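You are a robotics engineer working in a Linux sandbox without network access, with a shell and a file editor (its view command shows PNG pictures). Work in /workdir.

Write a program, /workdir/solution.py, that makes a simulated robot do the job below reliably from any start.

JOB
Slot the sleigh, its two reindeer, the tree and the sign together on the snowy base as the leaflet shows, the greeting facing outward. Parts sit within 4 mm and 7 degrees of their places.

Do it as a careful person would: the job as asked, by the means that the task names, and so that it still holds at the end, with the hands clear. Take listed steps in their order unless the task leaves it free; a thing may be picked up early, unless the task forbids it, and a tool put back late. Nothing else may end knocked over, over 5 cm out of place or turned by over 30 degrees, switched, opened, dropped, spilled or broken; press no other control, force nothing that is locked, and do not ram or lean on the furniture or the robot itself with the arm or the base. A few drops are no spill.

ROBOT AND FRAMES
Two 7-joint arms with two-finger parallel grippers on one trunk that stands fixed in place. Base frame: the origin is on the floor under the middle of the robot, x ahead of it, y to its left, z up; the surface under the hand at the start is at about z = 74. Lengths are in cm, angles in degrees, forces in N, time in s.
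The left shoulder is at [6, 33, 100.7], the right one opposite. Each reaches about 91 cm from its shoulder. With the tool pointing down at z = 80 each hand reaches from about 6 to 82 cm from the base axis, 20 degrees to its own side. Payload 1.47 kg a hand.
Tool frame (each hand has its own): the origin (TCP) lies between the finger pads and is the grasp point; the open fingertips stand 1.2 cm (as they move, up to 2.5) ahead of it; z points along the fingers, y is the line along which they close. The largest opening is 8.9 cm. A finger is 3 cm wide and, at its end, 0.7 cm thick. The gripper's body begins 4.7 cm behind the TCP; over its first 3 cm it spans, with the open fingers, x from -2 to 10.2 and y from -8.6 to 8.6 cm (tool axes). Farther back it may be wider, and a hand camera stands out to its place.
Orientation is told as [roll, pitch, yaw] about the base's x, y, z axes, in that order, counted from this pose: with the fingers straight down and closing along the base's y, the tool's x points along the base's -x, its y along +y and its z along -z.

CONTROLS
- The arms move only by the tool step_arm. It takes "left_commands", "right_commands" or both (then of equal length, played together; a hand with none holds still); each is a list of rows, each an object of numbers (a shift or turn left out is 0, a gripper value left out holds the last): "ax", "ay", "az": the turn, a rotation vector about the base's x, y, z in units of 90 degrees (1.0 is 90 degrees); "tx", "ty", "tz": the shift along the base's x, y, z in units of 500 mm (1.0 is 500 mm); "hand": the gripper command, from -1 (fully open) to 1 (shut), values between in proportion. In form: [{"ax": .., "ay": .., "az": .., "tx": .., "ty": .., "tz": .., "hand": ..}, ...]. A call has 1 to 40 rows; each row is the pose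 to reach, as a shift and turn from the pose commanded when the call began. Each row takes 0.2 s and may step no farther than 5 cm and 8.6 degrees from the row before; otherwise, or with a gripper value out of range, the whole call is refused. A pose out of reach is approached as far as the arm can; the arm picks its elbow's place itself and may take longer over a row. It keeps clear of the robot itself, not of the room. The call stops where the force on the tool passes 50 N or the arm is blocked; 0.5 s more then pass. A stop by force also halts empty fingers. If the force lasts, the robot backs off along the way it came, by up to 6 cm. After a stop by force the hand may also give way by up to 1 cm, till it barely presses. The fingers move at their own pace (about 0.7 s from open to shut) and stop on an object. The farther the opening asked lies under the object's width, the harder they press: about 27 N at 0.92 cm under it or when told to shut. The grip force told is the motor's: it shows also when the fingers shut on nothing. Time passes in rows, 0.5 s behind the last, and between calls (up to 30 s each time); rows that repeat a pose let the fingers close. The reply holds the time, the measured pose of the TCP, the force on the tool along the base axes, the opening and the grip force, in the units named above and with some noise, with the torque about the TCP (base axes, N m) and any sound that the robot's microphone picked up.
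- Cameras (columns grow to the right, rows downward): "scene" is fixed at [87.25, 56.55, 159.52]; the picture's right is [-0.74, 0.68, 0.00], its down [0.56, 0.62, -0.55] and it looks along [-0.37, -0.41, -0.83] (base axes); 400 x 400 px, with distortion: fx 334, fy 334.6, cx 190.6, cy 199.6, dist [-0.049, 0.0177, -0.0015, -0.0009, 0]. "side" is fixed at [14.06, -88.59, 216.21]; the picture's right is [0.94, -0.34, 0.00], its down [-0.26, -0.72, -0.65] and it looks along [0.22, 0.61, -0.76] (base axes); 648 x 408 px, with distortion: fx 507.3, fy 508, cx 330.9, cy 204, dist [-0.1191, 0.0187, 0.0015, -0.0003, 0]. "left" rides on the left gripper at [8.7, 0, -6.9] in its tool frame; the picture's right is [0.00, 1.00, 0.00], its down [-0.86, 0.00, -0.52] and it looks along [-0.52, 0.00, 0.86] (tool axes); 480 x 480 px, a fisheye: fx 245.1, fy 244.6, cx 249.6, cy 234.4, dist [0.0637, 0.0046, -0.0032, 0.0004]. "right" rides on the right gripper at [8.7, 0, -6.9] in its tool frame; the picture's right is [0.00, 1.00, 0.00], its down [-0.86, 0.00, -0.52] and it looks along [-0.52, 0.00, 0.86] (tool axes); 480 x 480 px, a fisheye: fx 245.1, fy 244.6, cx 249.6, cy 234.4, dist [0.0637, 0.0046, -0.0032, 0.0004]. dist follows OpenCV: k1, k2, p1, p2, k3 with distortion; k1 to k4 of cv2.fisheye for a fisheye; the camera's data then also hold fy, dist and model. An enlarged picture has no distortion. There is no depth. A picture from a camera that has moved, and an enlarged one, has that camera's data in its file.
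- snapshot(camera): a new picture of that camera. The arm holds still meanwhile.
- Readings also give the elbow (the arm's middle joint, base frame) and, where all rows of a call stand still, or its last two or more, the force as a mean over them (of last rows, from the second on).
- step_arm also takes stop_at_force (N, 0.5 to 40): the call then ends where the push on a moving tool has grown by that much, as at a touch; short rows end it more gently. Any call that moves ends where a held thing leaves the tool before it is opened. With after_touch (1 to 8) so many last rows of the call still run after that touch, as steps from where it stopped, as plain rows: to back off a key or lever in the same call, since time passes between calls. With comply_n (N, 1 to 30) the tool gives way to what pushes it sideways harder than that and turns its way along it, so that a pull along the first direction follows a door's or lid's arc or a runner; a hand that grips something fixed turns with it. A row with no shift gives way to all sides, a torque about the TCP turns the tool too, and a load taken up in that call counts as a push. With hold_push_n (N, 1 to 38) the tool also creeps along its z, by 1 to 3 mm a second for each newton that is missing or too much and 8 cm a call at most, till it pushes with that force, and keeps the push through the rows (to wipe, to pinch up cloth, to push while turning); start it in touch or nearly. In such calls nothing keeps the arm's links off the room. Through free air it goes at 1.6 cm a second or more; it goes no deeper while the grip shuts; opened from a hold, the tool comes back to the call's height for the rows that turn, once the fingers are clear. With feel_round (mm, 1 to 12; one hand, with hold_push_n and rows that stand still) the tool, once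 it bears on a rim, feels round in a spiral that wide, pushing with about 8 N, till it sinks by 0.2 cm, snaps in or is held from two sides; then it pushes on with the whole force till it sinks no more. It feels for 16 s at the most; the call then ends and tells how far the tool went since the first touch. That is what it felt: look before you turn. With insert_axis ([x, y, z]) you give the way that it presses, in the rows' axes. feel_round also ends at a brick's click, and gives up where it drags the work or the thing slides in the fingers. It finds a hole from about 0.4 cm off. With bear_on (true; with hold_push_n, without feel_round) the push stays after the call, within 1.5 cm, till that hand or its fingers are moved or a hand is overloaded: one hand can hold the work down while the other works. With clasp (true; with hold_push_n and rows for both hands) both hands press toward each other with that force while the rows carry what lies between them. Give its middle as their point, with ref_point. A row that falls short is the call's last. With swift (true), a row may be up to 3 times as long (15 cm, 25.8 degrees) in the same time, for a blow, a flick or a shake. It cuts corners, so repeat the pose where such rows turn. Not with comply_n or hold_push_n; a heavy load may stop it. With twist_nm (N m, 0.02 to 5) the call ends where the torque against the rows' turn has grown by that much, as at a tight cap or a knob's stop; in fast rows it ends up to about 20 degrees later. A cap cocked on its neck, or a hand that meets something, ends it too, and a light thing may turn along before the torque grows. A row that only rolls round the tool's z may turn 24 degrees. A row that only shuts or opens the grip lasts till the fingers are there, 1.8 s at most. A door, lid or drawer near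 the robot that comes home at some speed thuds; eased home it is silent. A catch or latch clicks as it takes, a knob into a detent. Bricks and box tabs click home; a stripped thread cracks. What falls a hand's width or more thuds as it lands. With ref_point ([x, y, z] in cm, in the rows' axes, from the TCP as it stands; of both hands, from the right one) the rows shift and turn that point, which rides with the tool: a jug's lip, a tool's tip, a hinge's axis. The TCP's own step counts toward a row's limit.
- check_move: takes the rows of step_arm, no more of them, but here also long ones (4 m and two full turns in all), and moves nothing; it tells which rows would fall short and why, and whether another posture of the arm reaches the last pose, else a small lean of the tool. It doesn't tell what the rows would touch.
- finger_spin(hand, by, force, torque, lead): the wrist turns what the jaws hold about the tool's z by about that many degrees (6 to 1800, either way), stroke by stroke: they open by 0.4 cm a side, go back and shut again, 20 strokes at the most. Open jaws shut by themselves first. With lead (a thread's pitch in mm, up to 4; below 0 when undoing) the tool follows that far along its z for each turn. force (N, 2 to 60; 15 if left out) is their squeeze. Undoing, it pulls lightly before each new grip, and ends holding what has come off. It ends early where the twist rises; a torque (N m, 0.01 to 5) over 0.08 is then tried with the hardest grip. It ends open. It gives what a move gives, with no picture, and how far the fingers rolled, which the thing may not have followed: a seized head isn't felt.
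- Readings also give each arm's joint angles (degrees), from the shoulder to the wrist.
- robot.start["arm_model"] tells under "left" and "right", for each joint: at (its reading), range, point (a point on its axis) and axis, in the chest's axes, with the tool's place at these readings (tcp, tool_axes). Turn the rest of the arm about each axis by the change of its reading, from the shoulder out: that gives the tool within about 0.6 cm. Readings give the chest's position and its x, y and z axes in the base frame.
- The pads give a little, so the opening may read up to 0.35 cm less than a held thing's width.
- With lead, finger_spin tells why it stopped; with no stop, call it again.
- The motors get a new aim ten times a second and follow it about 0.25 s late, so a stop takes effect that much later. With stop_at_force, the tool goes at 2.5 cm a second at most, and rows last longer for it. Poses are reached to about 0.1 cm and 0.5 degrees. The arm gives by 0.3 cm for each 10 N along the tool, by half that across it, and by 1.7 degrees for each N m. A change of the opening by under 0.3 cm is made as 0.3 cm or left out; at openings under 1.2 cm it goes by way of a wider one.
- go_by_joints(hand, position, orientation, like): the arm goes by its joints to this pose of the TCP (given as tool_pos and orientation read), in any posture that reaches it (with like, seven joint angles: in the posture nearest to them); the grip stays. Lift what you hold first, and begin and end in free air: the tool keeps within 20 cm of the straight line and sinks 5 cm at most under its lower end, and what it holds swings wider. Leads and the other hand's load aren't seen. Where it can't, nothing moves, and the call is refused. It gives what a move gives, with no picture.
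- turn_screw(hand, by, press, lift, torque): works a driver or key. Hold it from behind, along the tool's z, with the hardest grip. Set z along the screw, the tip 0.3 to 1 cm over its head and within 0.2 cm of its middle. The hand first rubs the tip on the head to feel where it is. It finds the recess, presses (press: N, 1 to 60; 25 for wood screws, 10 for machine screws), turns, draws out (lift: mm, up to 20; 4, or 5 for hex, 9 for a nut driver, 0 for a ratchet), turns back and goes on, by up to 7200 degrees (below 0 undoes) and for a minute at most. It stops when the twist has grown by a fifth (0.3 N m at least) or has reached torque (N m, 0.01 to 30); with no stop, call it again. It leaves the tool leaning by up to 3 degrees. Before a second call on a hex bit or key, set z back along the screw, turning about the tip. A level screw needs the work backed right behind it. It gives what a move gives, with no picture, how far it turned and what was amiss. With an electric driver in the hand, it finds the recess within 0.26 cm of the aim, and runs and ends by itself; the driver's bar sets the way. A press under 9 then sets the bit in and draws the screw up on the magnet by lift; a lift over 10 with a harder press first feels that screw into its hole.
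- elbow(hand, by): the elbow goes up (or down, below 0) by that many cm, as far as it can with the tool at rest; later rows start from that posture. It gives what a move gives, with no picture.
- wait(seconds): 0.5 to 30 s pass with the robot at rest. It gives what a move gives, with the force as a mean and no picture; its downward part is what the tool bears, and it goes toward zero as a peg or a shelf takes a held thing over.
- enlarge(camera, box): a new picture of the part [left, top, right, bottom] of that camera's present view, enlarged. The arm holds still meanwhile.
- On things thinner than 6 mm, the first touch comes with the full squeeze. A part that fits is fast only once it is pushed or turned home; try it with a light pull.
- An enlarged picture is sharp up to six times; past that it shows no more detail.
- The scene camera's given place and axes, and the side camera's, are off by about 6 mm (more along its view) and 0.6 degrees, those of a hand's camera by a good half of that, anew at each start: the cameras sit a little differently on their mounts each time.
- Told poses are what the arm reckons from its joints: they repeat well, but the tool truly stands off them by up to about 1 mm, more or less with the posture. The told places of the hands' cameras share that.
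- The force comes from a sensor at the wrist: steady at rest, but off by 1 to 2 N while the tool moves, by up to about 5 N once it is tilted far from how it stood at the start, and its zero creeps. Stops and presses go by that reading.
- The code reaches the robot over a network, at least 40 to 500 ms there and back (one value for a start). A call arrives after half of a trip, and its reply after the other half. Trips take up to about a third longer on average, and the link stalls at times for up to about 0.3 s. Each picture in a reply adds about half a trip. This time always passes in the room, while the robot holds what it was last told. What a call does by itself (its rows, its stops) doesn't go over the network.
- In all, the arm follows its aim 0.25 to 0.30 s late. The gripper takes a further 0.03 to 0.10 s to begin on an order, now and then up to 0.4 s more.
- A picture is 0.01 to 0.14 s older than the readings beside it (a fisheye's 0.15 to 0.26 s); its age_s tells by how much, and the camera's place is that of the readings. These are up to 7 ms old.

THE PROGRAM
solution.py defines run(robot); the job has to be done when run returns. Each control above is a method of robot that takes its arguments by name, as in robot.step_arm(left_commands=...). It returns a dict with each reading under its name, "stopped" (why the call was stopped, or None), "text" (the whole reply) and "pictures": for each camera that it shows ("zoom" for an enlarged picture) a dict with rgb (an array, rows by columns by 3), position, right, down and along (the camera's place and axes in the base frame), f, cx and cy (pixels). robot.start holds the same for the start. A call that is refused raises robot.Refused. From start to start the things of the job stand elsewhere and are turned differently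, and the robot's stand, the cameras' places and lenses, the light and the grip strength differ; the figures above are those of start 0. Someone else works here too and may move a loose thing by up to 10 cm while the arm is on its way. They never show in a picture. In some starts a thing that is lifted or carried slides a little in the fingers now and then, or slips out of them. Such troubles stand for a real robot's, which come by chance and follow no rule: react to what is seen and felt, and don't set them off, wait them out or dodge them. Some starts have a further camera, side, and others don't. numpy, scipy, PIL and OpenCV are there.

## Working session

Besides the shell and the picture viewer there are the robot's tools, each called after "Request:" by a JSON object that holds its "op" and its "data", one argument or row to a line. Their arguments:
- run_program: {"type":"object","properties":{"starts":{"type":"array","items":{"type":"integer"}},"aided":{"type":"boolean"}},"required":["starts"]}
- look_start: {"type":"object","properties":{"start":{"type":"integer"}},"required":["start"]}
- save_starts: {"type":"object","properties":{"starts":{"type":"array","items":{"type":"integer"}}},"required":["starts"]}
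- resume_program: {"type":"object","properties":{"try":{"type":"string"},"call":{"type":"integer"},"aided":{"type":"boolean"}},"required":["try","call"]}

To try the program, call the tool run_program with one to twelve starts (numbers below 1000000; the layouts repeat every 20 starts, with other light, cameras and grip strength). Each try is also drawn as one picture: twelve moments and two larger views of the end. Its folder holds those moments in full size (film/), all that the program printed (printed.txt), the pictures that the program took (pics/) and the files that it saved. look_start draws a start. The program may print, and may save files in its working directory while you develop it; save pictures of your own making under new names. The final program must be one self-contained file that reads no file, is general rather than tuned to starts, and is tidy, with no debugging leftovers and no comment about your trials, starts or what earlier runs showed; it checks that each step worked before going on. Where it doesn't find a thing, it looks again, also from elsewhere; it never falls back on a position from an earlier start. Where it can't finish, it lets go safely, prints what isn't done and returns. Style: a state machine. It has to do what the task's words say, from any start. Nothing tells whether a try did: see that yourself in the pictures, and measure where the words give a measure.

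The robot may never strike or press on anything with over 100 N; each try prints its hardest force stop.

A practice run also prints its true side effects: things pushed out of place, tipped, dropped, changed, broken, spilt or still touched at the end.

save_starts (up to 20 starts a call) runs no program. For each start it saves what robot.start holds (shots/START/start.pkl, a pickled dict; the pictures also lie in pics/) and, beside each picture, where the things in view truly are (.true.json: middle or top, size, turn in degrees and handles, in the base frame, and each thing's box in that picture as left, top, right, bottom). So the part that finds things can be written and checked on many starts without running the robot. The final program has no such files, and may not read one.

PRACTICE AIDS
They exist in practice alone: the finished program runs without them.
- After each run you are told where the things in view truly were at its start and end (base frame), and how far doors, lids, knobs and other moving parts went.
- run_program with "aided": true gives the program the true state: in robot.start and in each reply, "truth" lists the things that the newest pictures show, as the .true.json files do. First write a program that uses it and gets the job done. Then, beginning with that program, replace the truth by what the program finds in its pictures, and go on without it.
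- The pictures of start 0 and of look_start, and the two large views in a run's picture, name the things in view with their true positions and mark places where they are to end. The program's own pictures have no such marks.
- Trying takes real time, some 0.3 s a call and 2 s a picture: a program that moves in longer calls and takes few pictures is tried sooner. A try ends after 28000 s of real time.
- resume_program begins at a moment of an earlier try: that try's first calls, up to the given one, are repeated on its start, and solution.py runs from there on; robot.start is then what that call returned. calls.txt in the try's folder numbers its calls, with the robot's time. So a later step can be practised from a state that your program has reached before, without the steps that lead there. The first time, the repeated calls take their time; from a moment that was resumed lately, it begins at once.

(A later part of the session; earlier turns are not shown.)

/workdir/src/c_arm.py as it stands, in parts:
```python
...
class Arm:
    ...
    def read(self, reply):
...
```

```bash
cd /workdir; cat src/c_arm.py src/d_plan.py
```

```text
# ------------------------------------------------------------------ the arms

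FULL_OPENING, PLATE_OPENING = 8.88, 1.3
SHOULDER = np.array([6, 33, 0])
WRIST_BACK, WRIST_OFFSET, ARM_LENGTH = 24.7, 7.6, 64.8


class Trouble(Exception):
    """A step did not work."""


class Dropped(Trouble):
    """The part has left the fingers."""


def tool_at(position, yaw, tilt=(0, 0)):
    """The tool pointing down at this yaw, then tilted about the x and y of the base frame."""
    return pose(position, (*tilt, 0)) @ flat(0, 0, 0, yaw) @ DOWN


def yaw_and_tilt(T):
    axis = np.cross([0, 0, -1], T[:3, 2])
    tilt = unit(axis) * np.degrees(np.arctan2(np.linalg.norm(axis), -T[2, 2]))
    return yaw_of(pose(turn=-tilt) @ T @ DOWN), tilt[:2]


def difference(T, start):
    """The shift and the turn, along the base axes, that lead from start to T."""
    return T[:3, 3] - start[:3, 3], turn_of(T @ inv(start))


class Arm:
    """One arm with its gripper and camera. A held part has the arm as its parent."""

    def __init__(self, rig, side):
        self.rig, self.side = rig, side
        self.sign = 1 if side == 'left' else -1
        self.shoulder = SHOULDER * [1, self.sign, 1] + rig.robot.start['chest position']
        self.lens = Lens(rig.robot.start['pictures'][side])
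        self.mount_error = np.eye(4)
        self.held = None

    def read(self, reply):
        readings = {key[len(self.side) + 1:]: value for key, value in reply.items() if key.startswith(self.side)}
        if 'tool_pos' not in readings:
            return
        self.width, self.roll = readings['width'], readings['joint angles'][6]
        self.force = np.array(readings['wrist_force'])
        turn = Rotation.from_euler('xyz', readings['orientation'], degrees=True).as_rotvec(degrees=True)
        self.body = Body('hand', hand_solids(round(float(np.clip(self.width, 0, FULL_OPENING)), 1)), 2)
        self.body.local = pose(readings['tool_pos'], turn) @ DOWN

    @property
    def pose(self):
        return self.body.pose

    # -- what it can reach

    def slack(self, T):
        """By how much the arm is longer than this pose needs."""
        wrist = T[:3, 3] - WRIST_BACK * T[:3, 2] - self.shoulder
        along = wrist @ T[:3, 2]
        return ARM_LENGTH - np.hypot(along, np.linalg.norm(wrist - along * T[:3, 2]) - WRIST_OFFSET)

    def leaned(self, T):
        """The pose with the wrist leaned toward the shoulder as far as it takes to reach it."""
        axis = unit(np.cross(T[:3, 3] - self.shoulder, [0, 0, 1]))
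        out = T.copy()
        for angle in np.arange(.5, 45, .5):
            if self.slack(out) >= 1:
                break
            out[:3, :3] = pose(turn=axis * angle)[:3, :3] @ T[:3, :3]
        return out

    def bearing(self, T):
        away = T[:3, 3] - self.shoulder
        return np.degrees(np.arctan2(away[1], away[0]))

    def roll_at(self, T):
        """About where the last joint stands at this pose; its range ends short of half a turn."""
        return wrap(180 + self.sign * (yaw_and_tilt(T)[0] - self.bearing(T)))

    def strain(self, T):
        """A cost for taking the last joint near its ends."""
        return max(abs(self.roll_at(T)) - 125, 0) ** 2 / 200

    # -- moving

    def step(self, rows, **options):
        reply = self.rig.call('step_arm', **{self.side + '_commands': rows}, **options)
        if self.held is not None and self.width < .13:
            raise Dropped('the ' + self.held.name + ' slipped out')
        return reply['stopped']

    def follow(self, poses, opening=None, **options):
        """Goes through the poses, one to a row. Returns why it stopped early, or None."""
        while poses:
            start, rows = self.pose, []
            for T in poses[:40]:
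                shift, turn = difference(T, start)
                if np.linalg.norm(turn) > 160:
                    break
                rows.append(dict(zip(('tx', 'ty', 'tz', 'ax', 'ay', 'az'), map(float, np.r_[shift / 50, turn / 90]))))
            if opening is not None:
                rows[0]['hand'] = 1 - 2 * opening / FULL_OPENING
            stopped = self.step(rows, **options)
            if stopped:
                return stopped
            poses = poses[len(rows):]
        return None

    def line(self, start, end, roll=None, pace=4.0):
        """Rows along the straight line, turning the way round that keeps the last joint in range."""
        (yaw, tilt), (end_yaw, end_tilt) = yaw_and_tilt(start), yaw_and_tilt(end)
        spin = wrap(end_yaw - yaw)
        if roll is not None:
            rolled = roll + self.sign * (spin - self.bearing(end) + self.bearing(start))
            spin += 360 * self.sign * round((self.roll_at(end) - rolled) / 360)
        shift = end[:3, 3] - start[:3, 3]
        count = int(max(np.linalg.norm(shift) * 8 / pace, abs(spin), np.linalg.norm(end_tilt - tilt), 1))
        fine = [self.leaned(tool_at(start[:3, 3] + a * shift, yaw + a * spin, tilt + a * (end_tilt - tilt)))
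                for a in np.arange(1, count + 1) / count]
        sizes = [max(np.linalg.norm(d) / pace, np.linalg.norm(w) / 7) for d, w in map(difference, fine, [start] + fine)]
        done = np.cumsum(sizes)
        rows = int(np.ceil(done[-1] * 1.15 + 1))
        marks = done[-1] * (np.arange(1, rows) - .5) / max(rows - 1, 1)
        return [fine[k] for k in np.searchsorted(done, marks)] + [fine[-1]]

    def travel(self, T, opening=None):
        """Goes up to a height that clears everything, across, and down to T."""
        start, clear = self.pose, self.rig.clear_height(self, T)
        up, over = at_height(start, max(start[2, 3], clear)), at_height(T, max(T[2, 3], clear))
        if up[2, 3] > start[2, 3] + .3:
            poses = self.line(start, up, pace=3)
            if opening is not None:
                self.must(self.follow(poses))
                poses = []
        else:
            poses, up = [], start
        poses += self.line(up, over, self.roll)
        if over[2, 3] > T[2, 3] + .3:
            poses += self.line(over, T, pace=3)
        self.must(self.follow(poses + poses[-1:], opening))
        shift, turn = difference(poses[-1], self.pose)
        if np.linalg.norm(shift) > 1.5 or np.linalg.norm(turn) > 4:
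            raise Trouble('the ' + self.side + ' arm did not get there')

    @staticmethod
    def must(stopped):
        if stopped:
            raise Trouble(stopped)

    def move(self, T, pace=3.0, **options):
        """A short straight move. Returns why it stopped early, or None."""
        return self.follow(self.line(self.pose, T, pace=pace), **options)

    def align(self, T, point=(0, 0, 0), tolerance=.04, tries=4):
        """Corrects the pose until this point of the tool frame stands right, seen from above."""
        for _ in range(tries):
            error = apply(T, point) - apply(self.pose, point)
            turn = difference(T, self.pose)[1]
            if abs(error[:2]).max() < tolerance and abs(error[2]) < 2 * tolerance and abs(turn).max() < .45:
                break
            self.must(self.follow([T]))

    def grip(self, opening):
        self.step([{'hand': float(1 - 2 * opening / FULL_OPENING)}])

    # -- looking

    def view(self, picture):
        return View(picture, self, self.pose, [arm.body for arm in self.rig.arms.values()])

    def snapshot(self):
        return self.view(self.rig.call('snapshot', camera=self.side)['pictures'][self.side])

    def look(self, points, least=110):
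        """An enlarged picture that takes in these points."""
        pixels = self.lens.pixels(apply(inv(self.pose @ CAMERA_MOUNT @ self.mount_error), points))
        lo, hi = pixels.min(0), pixels.max(0)
        half = np.clip((hi - lo).max() + 16, least, 340) / 2
        middle = np.clip((lo + hi) / 2, half, 480 - half)
        box = [int(value) for value in np.r_[middle - half, middle + half]]
        return self.view(self.rig.call('enlarge', camera=self.side, box=box)['pictures']['zoom'])


class Rig:
    """The robot, its two arms, and the things that it knows of."""

    def __init__(self, robot):
        self.robot = robot
        self.arms = {side: Arm(self, side) for side in ('left', 'right')}
        self.base = make_base()
        self.racks = {side: make_rack(side) for side in self.arms}
        self.parts = [Part(kind, self.racks[side], *places) for kind, side, *places in LEAFLET]
        for arm in self.arms.values():
            arm.read(robot.start)

    def call(self, control, **arguments):
        try:
            reply = getattr(self.robot, control)(**arguments)
        except self.robot.Refused as refusal:
            raise Trouble(str(refusal)) from refusal
        for arm in self.arms.values():
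            arm.read(reply)
        return reply

    def other(self, arm):
        return self.arms['right' if arm.side == 'left' else 'left']

    def group(self, slab):
        """The base or a rack with the parts that stand on it."""
        return [slab] + [part for part in self.parts if part.parent is slab]

    @property
    def scene(self):
        """All bodies whose places are known."""
        return [body for body in (self.base, *self.racks.values(), *self.parts)
                if body.local is not None and (not isinstance(body.parent, Body) or body.parent.local is not None)]

    def obstacles(self, *but):
        return np.vstack([apply(body.pose, body.rim) for body in self.scene if body not in but] + [[0, 0, TABLE_Z]])

    def clear_height(self, arm, T):
        """The height of the TCP at which the hand and its load pass over everything on the way to T."""
        lowest = np.array([[x, y, 2.6] for x in (-1.6, 1.6) for y in (-.9, .9)])
        if arm.held is not None:
            lowest = np.vstack([lowest, apply(arm.held.local, arm.held.rim)])
        hang = max(-(lowest @ P[2, :3]).min() for P in (arm.pose, T))
        return max(self.obstacles(arm.held)[:, 2].max(), TABLE_Z + 11) + hang + 2


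# ------------------------------------------------------------------ planning


def clearance(T, width, points, skip=0):
    """The least distance from the gripper, at pose T, to these points; the pads may come nearest."""
    points = apply(inv(T), points[np.linalg.norm(points[:, :2] - T[:2, 3], axis=1) < 16])
    points = points[points[:, 2] < 4]
    if not len(points):
        return 10.
    boxes = np.sort(np.array(hand_boxes(width)), axis=2)
    outside = abs(points[:, None] - boxes.mean(2)) - np.ptp(boxes, axis=2) / 2
    gaps = outside.max(2).min(0) - np.r_[0, 0, np.full(len(boxes) - 2, .1)]
    return gaps[skip:].min()


def comes_down(T, width, points, margin):
    return all(clearance(raised(T, dz), width, points) >= margin for dz in (0, .8, 2, 4))


def goals(part):
    """The poses on the base that are right for this part."""
    return [part.goal] if part.name in ONE_WAY else [part.goal, part.goal @ flat(0, 0, 0, 180)]


def face_grasps(part):
    """Ways to take a plate by its faces from above, as (merit, tool in the part's frame)."""
    solid = part.solids[0]
    pad = np.array(list(itertools.product(np.linspace(-1.4, 1.4, 15), [0], np.linspace(.1, 3.7, 19))))
    found = []
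    for x, z, tilt in itertools.product(np.arange(-2.4, 2.5, .3), np.arange(1, solid.hi[1], .1), (0, -15, 15, -28, 28)):
        tip = pose((x, 0, z), (0, tilt, 0))
        touching = apply(tip, pad)[:, [0, 2]]
        touching = touching[solid.covers(touching)]
        if len(touching) < 20 or solid.hi[1] - z > (7.2 if part.name == 'wall' else 3.8):
            continue
        middle = touching.mean(0)
        radius = np.linalg.norm(touching - middle, axis=1).mean()
        merit = radius * min(len(touching) / 80, 1) ** .5 - .1 * abs(middle[0]) - .05 * abs(x) - .015 * abs(tilt)
        found += [(merit, tip @ flat(0, 0, tip_lead(PLY), yaw) @ DOWN) for yaw in (0, 180)]
    return found


def grasps(part):
    """The gripper's opening for this part, and its grasps from the best down."""
    if part.name == 'seat':
        return 6.8, [(1, flat(0, 0, tip_lead(5.6) - .5, yaw) @ DOWN) for yaw in (90, -90)]
    return PLATE_OPENING, sorted(face_grasps(part), key=lambda grasp: -grasp[0])


def plan_grasp(rig, arm, part):
    """The opening, the tool's pose in the part's frame, and the goal that goes with it."""
    opening, ranked = grasps(part)
    around, own = rig.obstacles(part), apply(part.pose, part.rim)
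    best = (-np.inf,)
    for merit, grasp in ranked:
        if merit < best[0]:
            break
        pick = part.pose @ grasp
        for goal in goals(part):
            place = rig.base.pose @ goal @ grasp
            rolls = abs(arm.roll_at(pick) - arm.roll_at(place))
            worth = (merit - arm.strain(pick) - arm.strain(place) - rolls / 2000
                     - .3 * max(1.5 - min(arm.slack(pick), arm.slack(place)), 0))
            if (worth > best[0] and comes_down(place, opening, around, .19) and comes_down(pick, opening, around, .19)
                    and clearance(pick, opening, own, skip=10) > .3):
                best = (worth, opening, grasp, goal)
    if len(best) == 1:
        raise Trouble('no room to grip the ' + part.name)
    return best[1:]


def excess_reach(rig, base_pose, parts, limit):
    """By how much the farthest of these parts' places lies beyond limit from its arm's shoulder."""
    shoulders = np.array([rig.arms[part.rack.side].shoulder[:2] for part in parts])
    places = apply(base_pose, [part.goal[:3, 3] for part in parts])[:, :2]
    return max(np.linalg.norm(places - shoulders, axis=1).max() - limit, 0)


class Shove:
    """A push on one side of the base with two fingertips, which carries it along an arc."""

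    GYRATION, GAP = 10.6, 2.0

    def __init__(self, inward, slant, length, bend):
        self.length, self.bend = length, bend
        self.way = flat(0, 0, 0, inward + slant)[:3, 0]
        depth, room = np.array(BASE_SIZE[:2])[::1 if inward % 180 == 0 else -1] / 2
        offset = -(self.GYRATION ** 2 * np.radians(bend) / np.cos(np.radians(slant)) + depth * np.tan(np.radians(slant)))
        self.fits = abs(offset) < room - 5.5
        self.tip = flat(0, 0, .45 - BASE_SIZE[2], inward) @ flat(-depth - PAD_WIDTH / 2, offset)
        self.path = [self.carried(s) for s in np.linspace(0, length, int(length / 1.5) + 2)]

    def carried(self, distance):
        turn = self.bend * distance
        chord = flat(0, 0, 0, turn / 2)[:3, :3] @ self.way * distance * np.sinc(turn / 360)
        return flat(*chord, turn)

    def tool(self, base_pose, yaw, back=0):
        return base_pose @ self.tip @ flat(-back, 0, tip_lead(FULL_OPENING), yaw) @ DOWN


def plan_shove(rig, parts, edge):
    """The first of up to two pushes that bring these parts' places within reach: (arm, shove, yaw)."""
    outline = Solid([oblong(0, 0, *BASE_SIZE[:2])], 0, 1, 'snow', 'snow').rim[:260:4]
    racks = [inv(rack.pose) for rack in rig.racks.values()]
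    points = rig.obstacles(rig.base)[::3]

    def room(T):
        rim = apply(T, outline)
        gaps = [(abs(apply(rack, rim)[:, :2]) - np.array(RACK_SIZE[:2]) / 2).max(1).min() for rack in racks]
        return np.r_[gaps, rim[:, 0].min() - edge + 2, -rim[:, 0].max()]

    start = rig.base.pose
    least = np.minimum(room(start) - .05, [2.5, 2.5, 2.5, -70])
    shoves = [Shove(*numbers) for numbers in itertools.product(
        (0, 90, 180, 270), (-24, 0, 24), (3, 6, 9, 12, 15), (-4, -2.5, -1.2, 0, 1.2, 2.5, 4))]
    shoves = [shove for shove in shoves if shove.fits]

    def cost(T, effort):
        return excess_reach(rig, T, parts, 66) + effort

    def effort(shove):
        return .7 + shove.length * (.06 + .01 * abs(shove.bend))

    def pusher(T, shove):
        if any((room(T @ moved) < least).any() for moved in shove.path[::-1]):
            return None
        options = []
        for arm, yaw in itertools.product(rig.arms.values(), (0, 180)):
            poses = [shove.tool(T, yaw, Shove.GAP)] + [shove.tool(T @ moved, yaw) for moved in shove.path]
            rolls = np.array([arm.roll_at(P) for P in poses])
            if (min(map(arm.slack, poses)) > 1.2 and abs(rolls).max() < 150 and np.ptp(rolls) < 150
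                    and all(clearance(P, FULL_OPENING, points) > .8 for P in poses[::3] + poses[-1:])):
                options.append((abs(rolls).max() / 10 - arm.slack(poses[0]), arm, yaw))
        return min(options, key=lambda option: option[0])[1:] if options else None

    best, choice = cost(start, 0), None
    for first in shoves:
        hand = pusher(start, first)
        if hand is None:
            continue
        between = start @ first.path[-1]
        follow_ups = [(cost(between @ second.path[-1], effort(first) + effort(second)), second) for second in shoves]
        for total, second in sorted([(cost(between, effort(first)), None)] + follow_ups, key=lambda pair: pair[0]):
            if total >= best:
                break
            if second is None or pusher(between, second):
                best, choice = total, (hand[0], first, hand[1])
    return choice
```

```bash
cd /workdir; cat dev/lib.py dev/t1.py dev/t3.py dev/t5.py
```

```text
import sys,glob,pickle,json,time,os
import numpy as np
np.set_printoptions(precision=3,suppress=True,linewidth=200)
for _f in sorted(glob.glob('/workdir/src/[a-d]_*.py')): exec(compile(open(_f).read(),_f,'exec'))
def load(pat): return [pickle.load(open(f,'rb')) for f in sorted(glob.glob(pat))]
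def toolT(r,h):
    T=np.eye(4); T[:3,:3]=Rotation.from_euler('xyz',r[h+'_orientation'],degrees=True).as_matrix(); T=T@DOWN; T[:3,3]=r[h+'_tool_pos']; return T
class FakeArm:
    def __init__(s,six=np.zeros(6)): s.mount_error=twist(np.array(six,float))
CAL0={'left':FakeArm([-0.231,-0.424,-0.075,0.19,-0.791,-0.135]),'right':FakeArm([-0.254,0.194,0.498,-0.026,-0.208,0.221])}
def handbody(r,h):
    b=Body(h+' hand',hand_solids(r[h+'_width']),2); b.local=toolT(r,h); return b
def mkview(p,arms=CAL0,r=None):
    r=r or p['read']; h=min(('left','right'),key=lambda h:np.linalg.norm((toolT(r,h)@CAMERA_MOUNT)[:3,3]-p['position']))
    v=View(p,arms[h],toolT(r,h),[handbody(r,k) for k in('left','right')]); v.rgb=p['rgb']; v.side=h; return v
def overlay(v,targets,scene,k=2,gamma=.8):
    im=cv2.resize(((v.rgb/255.)**gamma*255).astype(np.uint8),None,fx=k,fy=k,interpolation=cv2.INTER_CUBIC)
    e=Edges(v,targets,scene)
    if len(e):
        o,f=e.measure(3)
        for p,a,b in zip(e.pixels,o,f):
            cv2.circle(im,tuple(np.rint(((p+.5)*k-.5)*16).astype(int)),12,(0,255,0) if b and abs(a)<.7 else (255,255,0) if b and abs(a)<1.5 else (255,0,0),-1,cv2.LINE_AA,4)
    return im
def save(name,ims,n=2):
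    ims=list(ims)
    while len(ims)%n: ims.append(ims[0]*0)
    cv2.imwrite('/workdir/tmp/'+name,np.vstack([np.hstack(ims[i:i+n]) for i in range(0,len(ims),n)])[...,::-1])
def world():
    base=make_base(); racks={s:make_rack(s) for s in('left','right')}
    parts=[Part(k,racks[r],a,b,c) for k,r,a,b,c in LEAFLET]; return base,racks,parts
from lib import *
base,racks,parts=world()
base.local=flat(53.88,12.2,75.6,-1.2); racks['left'].local=flat(56.133,44.274,75.3,-95.7); racks['right'].local=flat(48.028,-16.368,75.3,-104.18)@flat(0,2.2)
scene=[base,*racks.values(),*parts]
ims=[]
for s,n in(('left','lrack'),('right','rrack')):
    vs=[mkview(p) for p in load(f'runs/007_start0/p*_{n}.pkl')]; R=racks[s]; mine=[p for p in parts if p.rack is R]
    t=time.time(); m=fit(vs,[R]+mine,scene,slider(R,(0,1,2,5)),[1,1,.2,3],[1,1,0,3]); print(m.x,m.spread,m.share(),m.count(),time.time()-t)
    for p in mine:
        m=fit(vs,[p],scene,slider(p,(0,1)),[1,.2],[.5,0]); print(p.name,p.local[:3,3],m.spread,round(m.share(),2),m.count())
    save(n+'.png',[overlay(v,[R]+mine,scene) for v in vs])
from lib import *
for i in range(20):
    s=pickle.load(open(f'shots/{i}/start.pkl','rb')); th=json.load(open(f'shots/{i}/pics/000_scene.true.json'))['things']
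    tru={'base':flat(*th[0]['centre'][:2],75.6,th[0]['yaw']),'left rack':flat(*th[1]['centre'][:2],75.3,th[1]['yaw'])@flat(-.2,-6.6),'right rack':flat(*th[14]['centre'][:2],75.3,th[14]['yaw'])@flat(0,2.2)}
    base,racks,parts=world(); arms={h:FakeArm() for h in('left','right')}
    vs=[mkview(s['pictures'][h],arms,s) for h in arms]
    t=time.time(); M=TableMap(vs,75.5); out=''
    C={'base':slab_candidates(M,base,4)}; C['left rack']=C['right rack']=[c@flat(0,0,0,a) for c in slab_candidates(M,racks['left'],5) for a in(0,180)]
    for b in (base,*racks.values()):
        mine=[b]+[p for p in parts if p.parent is b]; res=[]
        for c in C[b.name]:
            b.local=at_height(c,TABLE_Z+b.size[2]); m=fit(vs,mine,mine,slider(b,(0,1,5)),[1,1,3],[.8,.8,3])
            e=inv(tru[b.name])@b.local; res.append((round(m.share(),2),m.count(),round(np.linalg.norm(e[:2,3]),1),round(yaw_of(e))))
        res=[tuple(map(float,r)) for r in res]; out+=' | %s'%sorted(res)[::-1][:2]
    print(i,'%.1f'%(time.time()-t),out)
from lib import *
class Rb:
    class Refused(Exception): pass
def rig_for(i):
    r=Rb(); r.start=pickle.load(open(f'shots/{i}/start.pkl','rb')); th=json.load(open(f'shots/{i}/pics/000_scene.true.json'))['things']
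    g=Rig(r); g.base.local=flat(*th[0]['centre'][:2],75.6,th[0]['yaw']); g.racks['left'].local=flat(*th[1]['centre'][:2],75.3,th[1]['yaw'])@flat(-.2,-6.6); g.racks['right'].local=flat(*th[14]['centre'][:2],75.3,th[14]['yaw'])@flat(0,2.2)
    return g
EDGE=[20,19,24,24,19,20,29,20,20,24.5,24.5,25,20,25,20,20,24.5,24.5,19.5,20]
if __name__=='__main__':
  g=rig_for(15)
  for p in g.parts:
    t=time.time(); arm=g.arms[p.rack.side]; o,G,goal=plan_grasp(g,arm,p)
    print(p.name,apply(G,[0,0,2.5]).round(2),yaw_and_tilt(G),round(arm.roll_at(p.pose@G)),round(arm.roll_at(g.base.pose@goal@G)),'%.1f'%(time.time()-t)); p.attach(g.base,goal)
  ims=[]
  for i in range(20):
    g=rig_for(i); im=np.full((320,480,3),255,np.uint8); out=''; t=time.time()
    def px(P): return np.rint(np.c_[(60-P[:,1])*4,(90-P[:,0])*4]).astype(np.int32)
    def draw(b,c): cv2.polylines(im,[px(apply(b.pose,np.c_[oblong(0,0,*b.size[:2]),np.zeros(4)]))],True,c); cv2.circle(im,tuple(px(apply(b.pose,[[15,0,0]]))[0].tolist()),3,c) if b.name=='base' else 0
    for r in g.racks.values(): draw(r,(0,0,0))
    draw(g.base,(0,0,255)); cv2.line(im,(0,int((90-EDGE[i])*4)),(480,int((90-EDGE[i])*4)),(0,0,0))
    for k in range(4):
        e=excess_reach(g,g.base.pose,g.parts,0); out+=' %.1f'%e
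        if e<68.5: break
        c=plan_shove(g,g.parts,EDGE[i])
        if c is None: out+=' none'; break
        arm,s,yaw=c; P=np.array([s.tool(g.base.pose@m,yaw)[:3,3] for m in s.path]); cv2.polylines(im,[px(P)],False,(255,0,0),2)
        g.base.local=g.base.pose@s.path[-1]; draw(g.base,(0,160,0)); out+=' [%s %g %g]'%(arm.side,s.length,s.bend)
    print(i,out,'%.1f s'%(time.time()-t),flush=True); cv2.putText(im,str(i),(5,25),0,.9,(0,0,0),2); ims.append(im)
  save('a.png',ims,4)
```

```bash
cd /workdir; export PYTHONDONTWRITEBYTECODE=1; python -c "
import sys; sys.path.insert(0,'dev'); exec(open('dev/t1.py').read())"; cat solution.py | head -80
```

```text
[-0.007  0.07   0.059 -0.179] [0.002 0.003 0.004 0.011] 0.9296272493573264 3112 0.4372401237487793
wall [-0.479  6.594  0.   ] [0.003 0.004] 0.96 899
wall [-0.481 11.012  0.   ] [0.003 0.005] 0.98 758
bearer [ -4.998 -11.024   0.   ] [0.008 0.005] 0.97 134
bearer [  5.    -10.974   0.   ] [0.007 0.005] 0.96 141
backrest [-4.998 -2.257  0.   ] [0.004 0.007] 0.92 309
dashboard [ 4.982 -2.284  0.   ] [0.005 0.006] 0.91 291
short tree [-5.001  2.206  0.   ] [0.003 0.006] 0.98 341
tall tree [4.994 2.187 0.   ] [0.003 0.006] 0.96 390
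star [ 6.802 -6.565  0.   ] [0.008 0.006] 0.97 114
sign [-4.007 -6.608  0.   ] [0.007 0.004] 0.97 213
[-0.007  0.029 -0.012  0.098] [0.002 0.003 0.005 0.012] 0.9588990825688073 2725 0.35750794410705566
seat [-0.006 -9.303  0.95 ] [0.004 0.003] 0.98 329
leg [-7.023 -2.167  0.   ] [0.005 0.009] 0.89 272
leg [ 0.004 -2.174  0.   ] [0.004 0.006] 0.95 367
leg [ 7.025 -2.183  0.   ] [0.005 0.008] 0.91 269
leg [7.029 2.216 0.   ] [0.005 0.01 ] 0.95 207
body [-3.68  6.61  0.  ] [0.006 0.006] 0.97 275
body [ 3.832 10.97   0.   ] [0.006 0.007] 1.0 269
antlers [-3.006  2.202  0.   ] [0.005 0.006] 0.98 251
antlers [-5.992 10.977  0.   ] [0.006 0.009] 1.0 237
import numpy as np, cv2, pickle, time, json
from scipy.spatial.transform import Rotation as Rot
np.set_printoptions(precision=3,suppress=True,linewidth=200)
R0=np.diag([-1.,1,-1])
def ori(r,p,y): return Rot.from_euler('xyz',[r,p,y],degrees=True).as_matrix()@R0
def TT(R,p):
    T=np.eye(4); T[:3,:3]=R; T[:3,3]=p; return T
def rv(v): return Rot.from_rotvec(v,degrees=True).as_matrix()
def lg(R): return Rot.from_matrix(R).as_rotvec(degrees=True)
MOUNT=TT(np.array([[0,1,0],[-.8559,0,-.5171],[-.5171,0,.8559]]).T,[8.68,0,-6.99])
class X:
    def __init__(s,robot):
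        s.r=robot; s.last=robot.start; s.n=0; s.rec=[]
        s.lens={h:robot.start['pictures'][h] for h in ('left','right') if h in robot.start['pictures']}
    def pose(s,h):
        return TT(ori(*s.last[h+'_orientation']),s.last[h+'_tool_pos'])
    def rows(s,h,d,w,hand=None,step=4.0,hold=1,**kw):
        n=int(max(1,np.ceil(np.linalg.norm(d)/step),np.ceil(np.linalg.norm(w)/8)))
        rows=[]
        for i in list(range(1,n+1))+[n]*hold:
            a=i/n
            row=dict(tx=d[0]*a/50,ty=d[1]*a/50,tz=d[2]*a/50,ax=w[0]*a/90,ay=w[1]*a/90,az=w[2]*a/90)
            if hand is not None: row['hand']=hand
            rows.append(row)
        s.last=s.r.step_arm(**{h+'_commands':rows},**kw)
        if s.last['stopped']: print('STOPPED',s.last['stopped'])
        return s.last
    def move(s,h,p,R=None,**kw):
        T=s.pose(h)
        if R is None: R=T[:3,:3]
        s.rows(h,np.array(p)-T[:3,3],lg(R@T[:3,:3].T),**kw)
        e=s.err(h,p,R)
        if np.abs(e[:3]).max()>.25: print('short',h,p,e)
        return s.last
    def err(s,h,p,R):
        T=s.pose(h); return np.r_[np.array(p)-T[:3,3],lg(R@T[:3,:3].T)]
    def settle(s,h,p,R,n=3,verbose=False):
        for i in range(n):
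            e=s.err(h,p,R)
            if verbose: print('   err',e,s.last['t'])
            if np.abs(e[:3]).max()<.015 and np.abs(e[3:]).max()<.11: break
            s.rows(h,e[:3],e[3:])
        if verbose: print('   end',s.err(h,p,R))
    def grip(s,h,v):
        s.last=s.r.step_arm(**{h+'_commands':[dict(hand=v)]}); return s.last[h+'_width']
    def keep(s,r,p,name):
        s.last={**s.last,**r}; q=dict(p); q['name']=name; q['read']={k:v for k,v in s.last.items() if k not in('pictures','text','arm_model')}; q['text']=r['text']
        pickle.dump(q,open('p%03d_%s.pkl'%(s.n,name),'wb')); s.n+=1; return q
    def snap(s,cam,name):
        r=s.r.snapshot(camera=cam); return s.keep(r,r['pictures'][cam],name)
    def zoom(s,cam,box,name):
        r=s.r.enlarge(camera=cam,box=[int(b) for b in box]); return s.keep(r,r['pictures']['zoom'],name)
    def pix(s,h,P):
        L=s.lens[h]; C=np.linalg.inv(s.pose(h)@MOUNT); q=C[:3,:3]@np.array(P,float)+C[:3,3]
        r=np.hypot(q[0],q[1]); th=np.arctan2(r,q[2]); k=L['dist']; d=th*(1+k[0]*th**2+k[1]*th**4+k[2]*th**6+k[3]*th**8)
        return np.array([L['cx']+L['f']*d*q[0]/r,L['cy']+L['fy']*d*q[1]/r])
    def zoom_at(s,h,P,size,name):
        u=np.clip(s.pix(h,P),size/2,480-size/2); return s.zoom(h,[u[0]-size/2,u[1]-size/2,u[0]+size/2,u[1]+size/2],name)
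class Kin:
    def __init__(s,start,h):
        m=start['arm_model'][h]; C=np.array(start['chest axes']).T; c=np.array(start['chest position'])
        s.q0=np.radians(m['at']); s.lo,s.hi=np.radians(m['range']).T
        s.P=np.array(m['point'])@C.T+c; A=np.array(m['axis'])@C.T; s.A=A/np.linalg.norm(A,axis=1)[:,None]
        u,_,v=np.linalg.svd(C@np.array(m['tool_axes']).T); s.T0=TT(u@v,C@np.array(m['tcp'])+c)
        s.K=np.array([[[0,-a[2],a[1]],[a[2],0,-a[0]],[-a[1],a[0],0]] for a in s.A]); s.K2=s.K@s.K
    def fk(s,q):
        d=q-s.q0; Rs=np.eye(3)+np.sin(d)[:,None,None]*s.K+(1-np.cos(d))[:,None,None]*s.K2
        R=np.eye(3); t=np.zeros(3); P=np.empty((7,3)); A=np.empty((7,3))
        for i in range(7):
            P[i]=R@s.P[i]+t; A[i]=R@s.A[i]; R=R@Rs[i]; t=P[i]-R@s.P[i]
        return TT(R,t)@s.T0,P,A
    def ik(s,T,q,n=60):
        q=np.array(q,float)
        for i in range(n):
            F,P,A=s.fk(q); e=np.r_[(T[:3,3]-F[:3,3])/30,cv2.Rodrigues(T[:3,:3]@F[:3,:3].T)[0].ravel()]
            if np.abs(e).max()<1e-3: return q
            J=np.r_[np.cross(A,F[:3,3]-P).T/30,A.T]
            dq=J.T@np.linalg.solve(J@J.T+np.eye(6)*2e-3,e); q=np.clip(q+dq*min(1,.4/np.abs(dq).max()),s.lo,s.hi)
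        return None
def euler(R): return [float(a) for a in Rot.from_matrix(R@R0).as_euler('xyz',degrees=True)]
```

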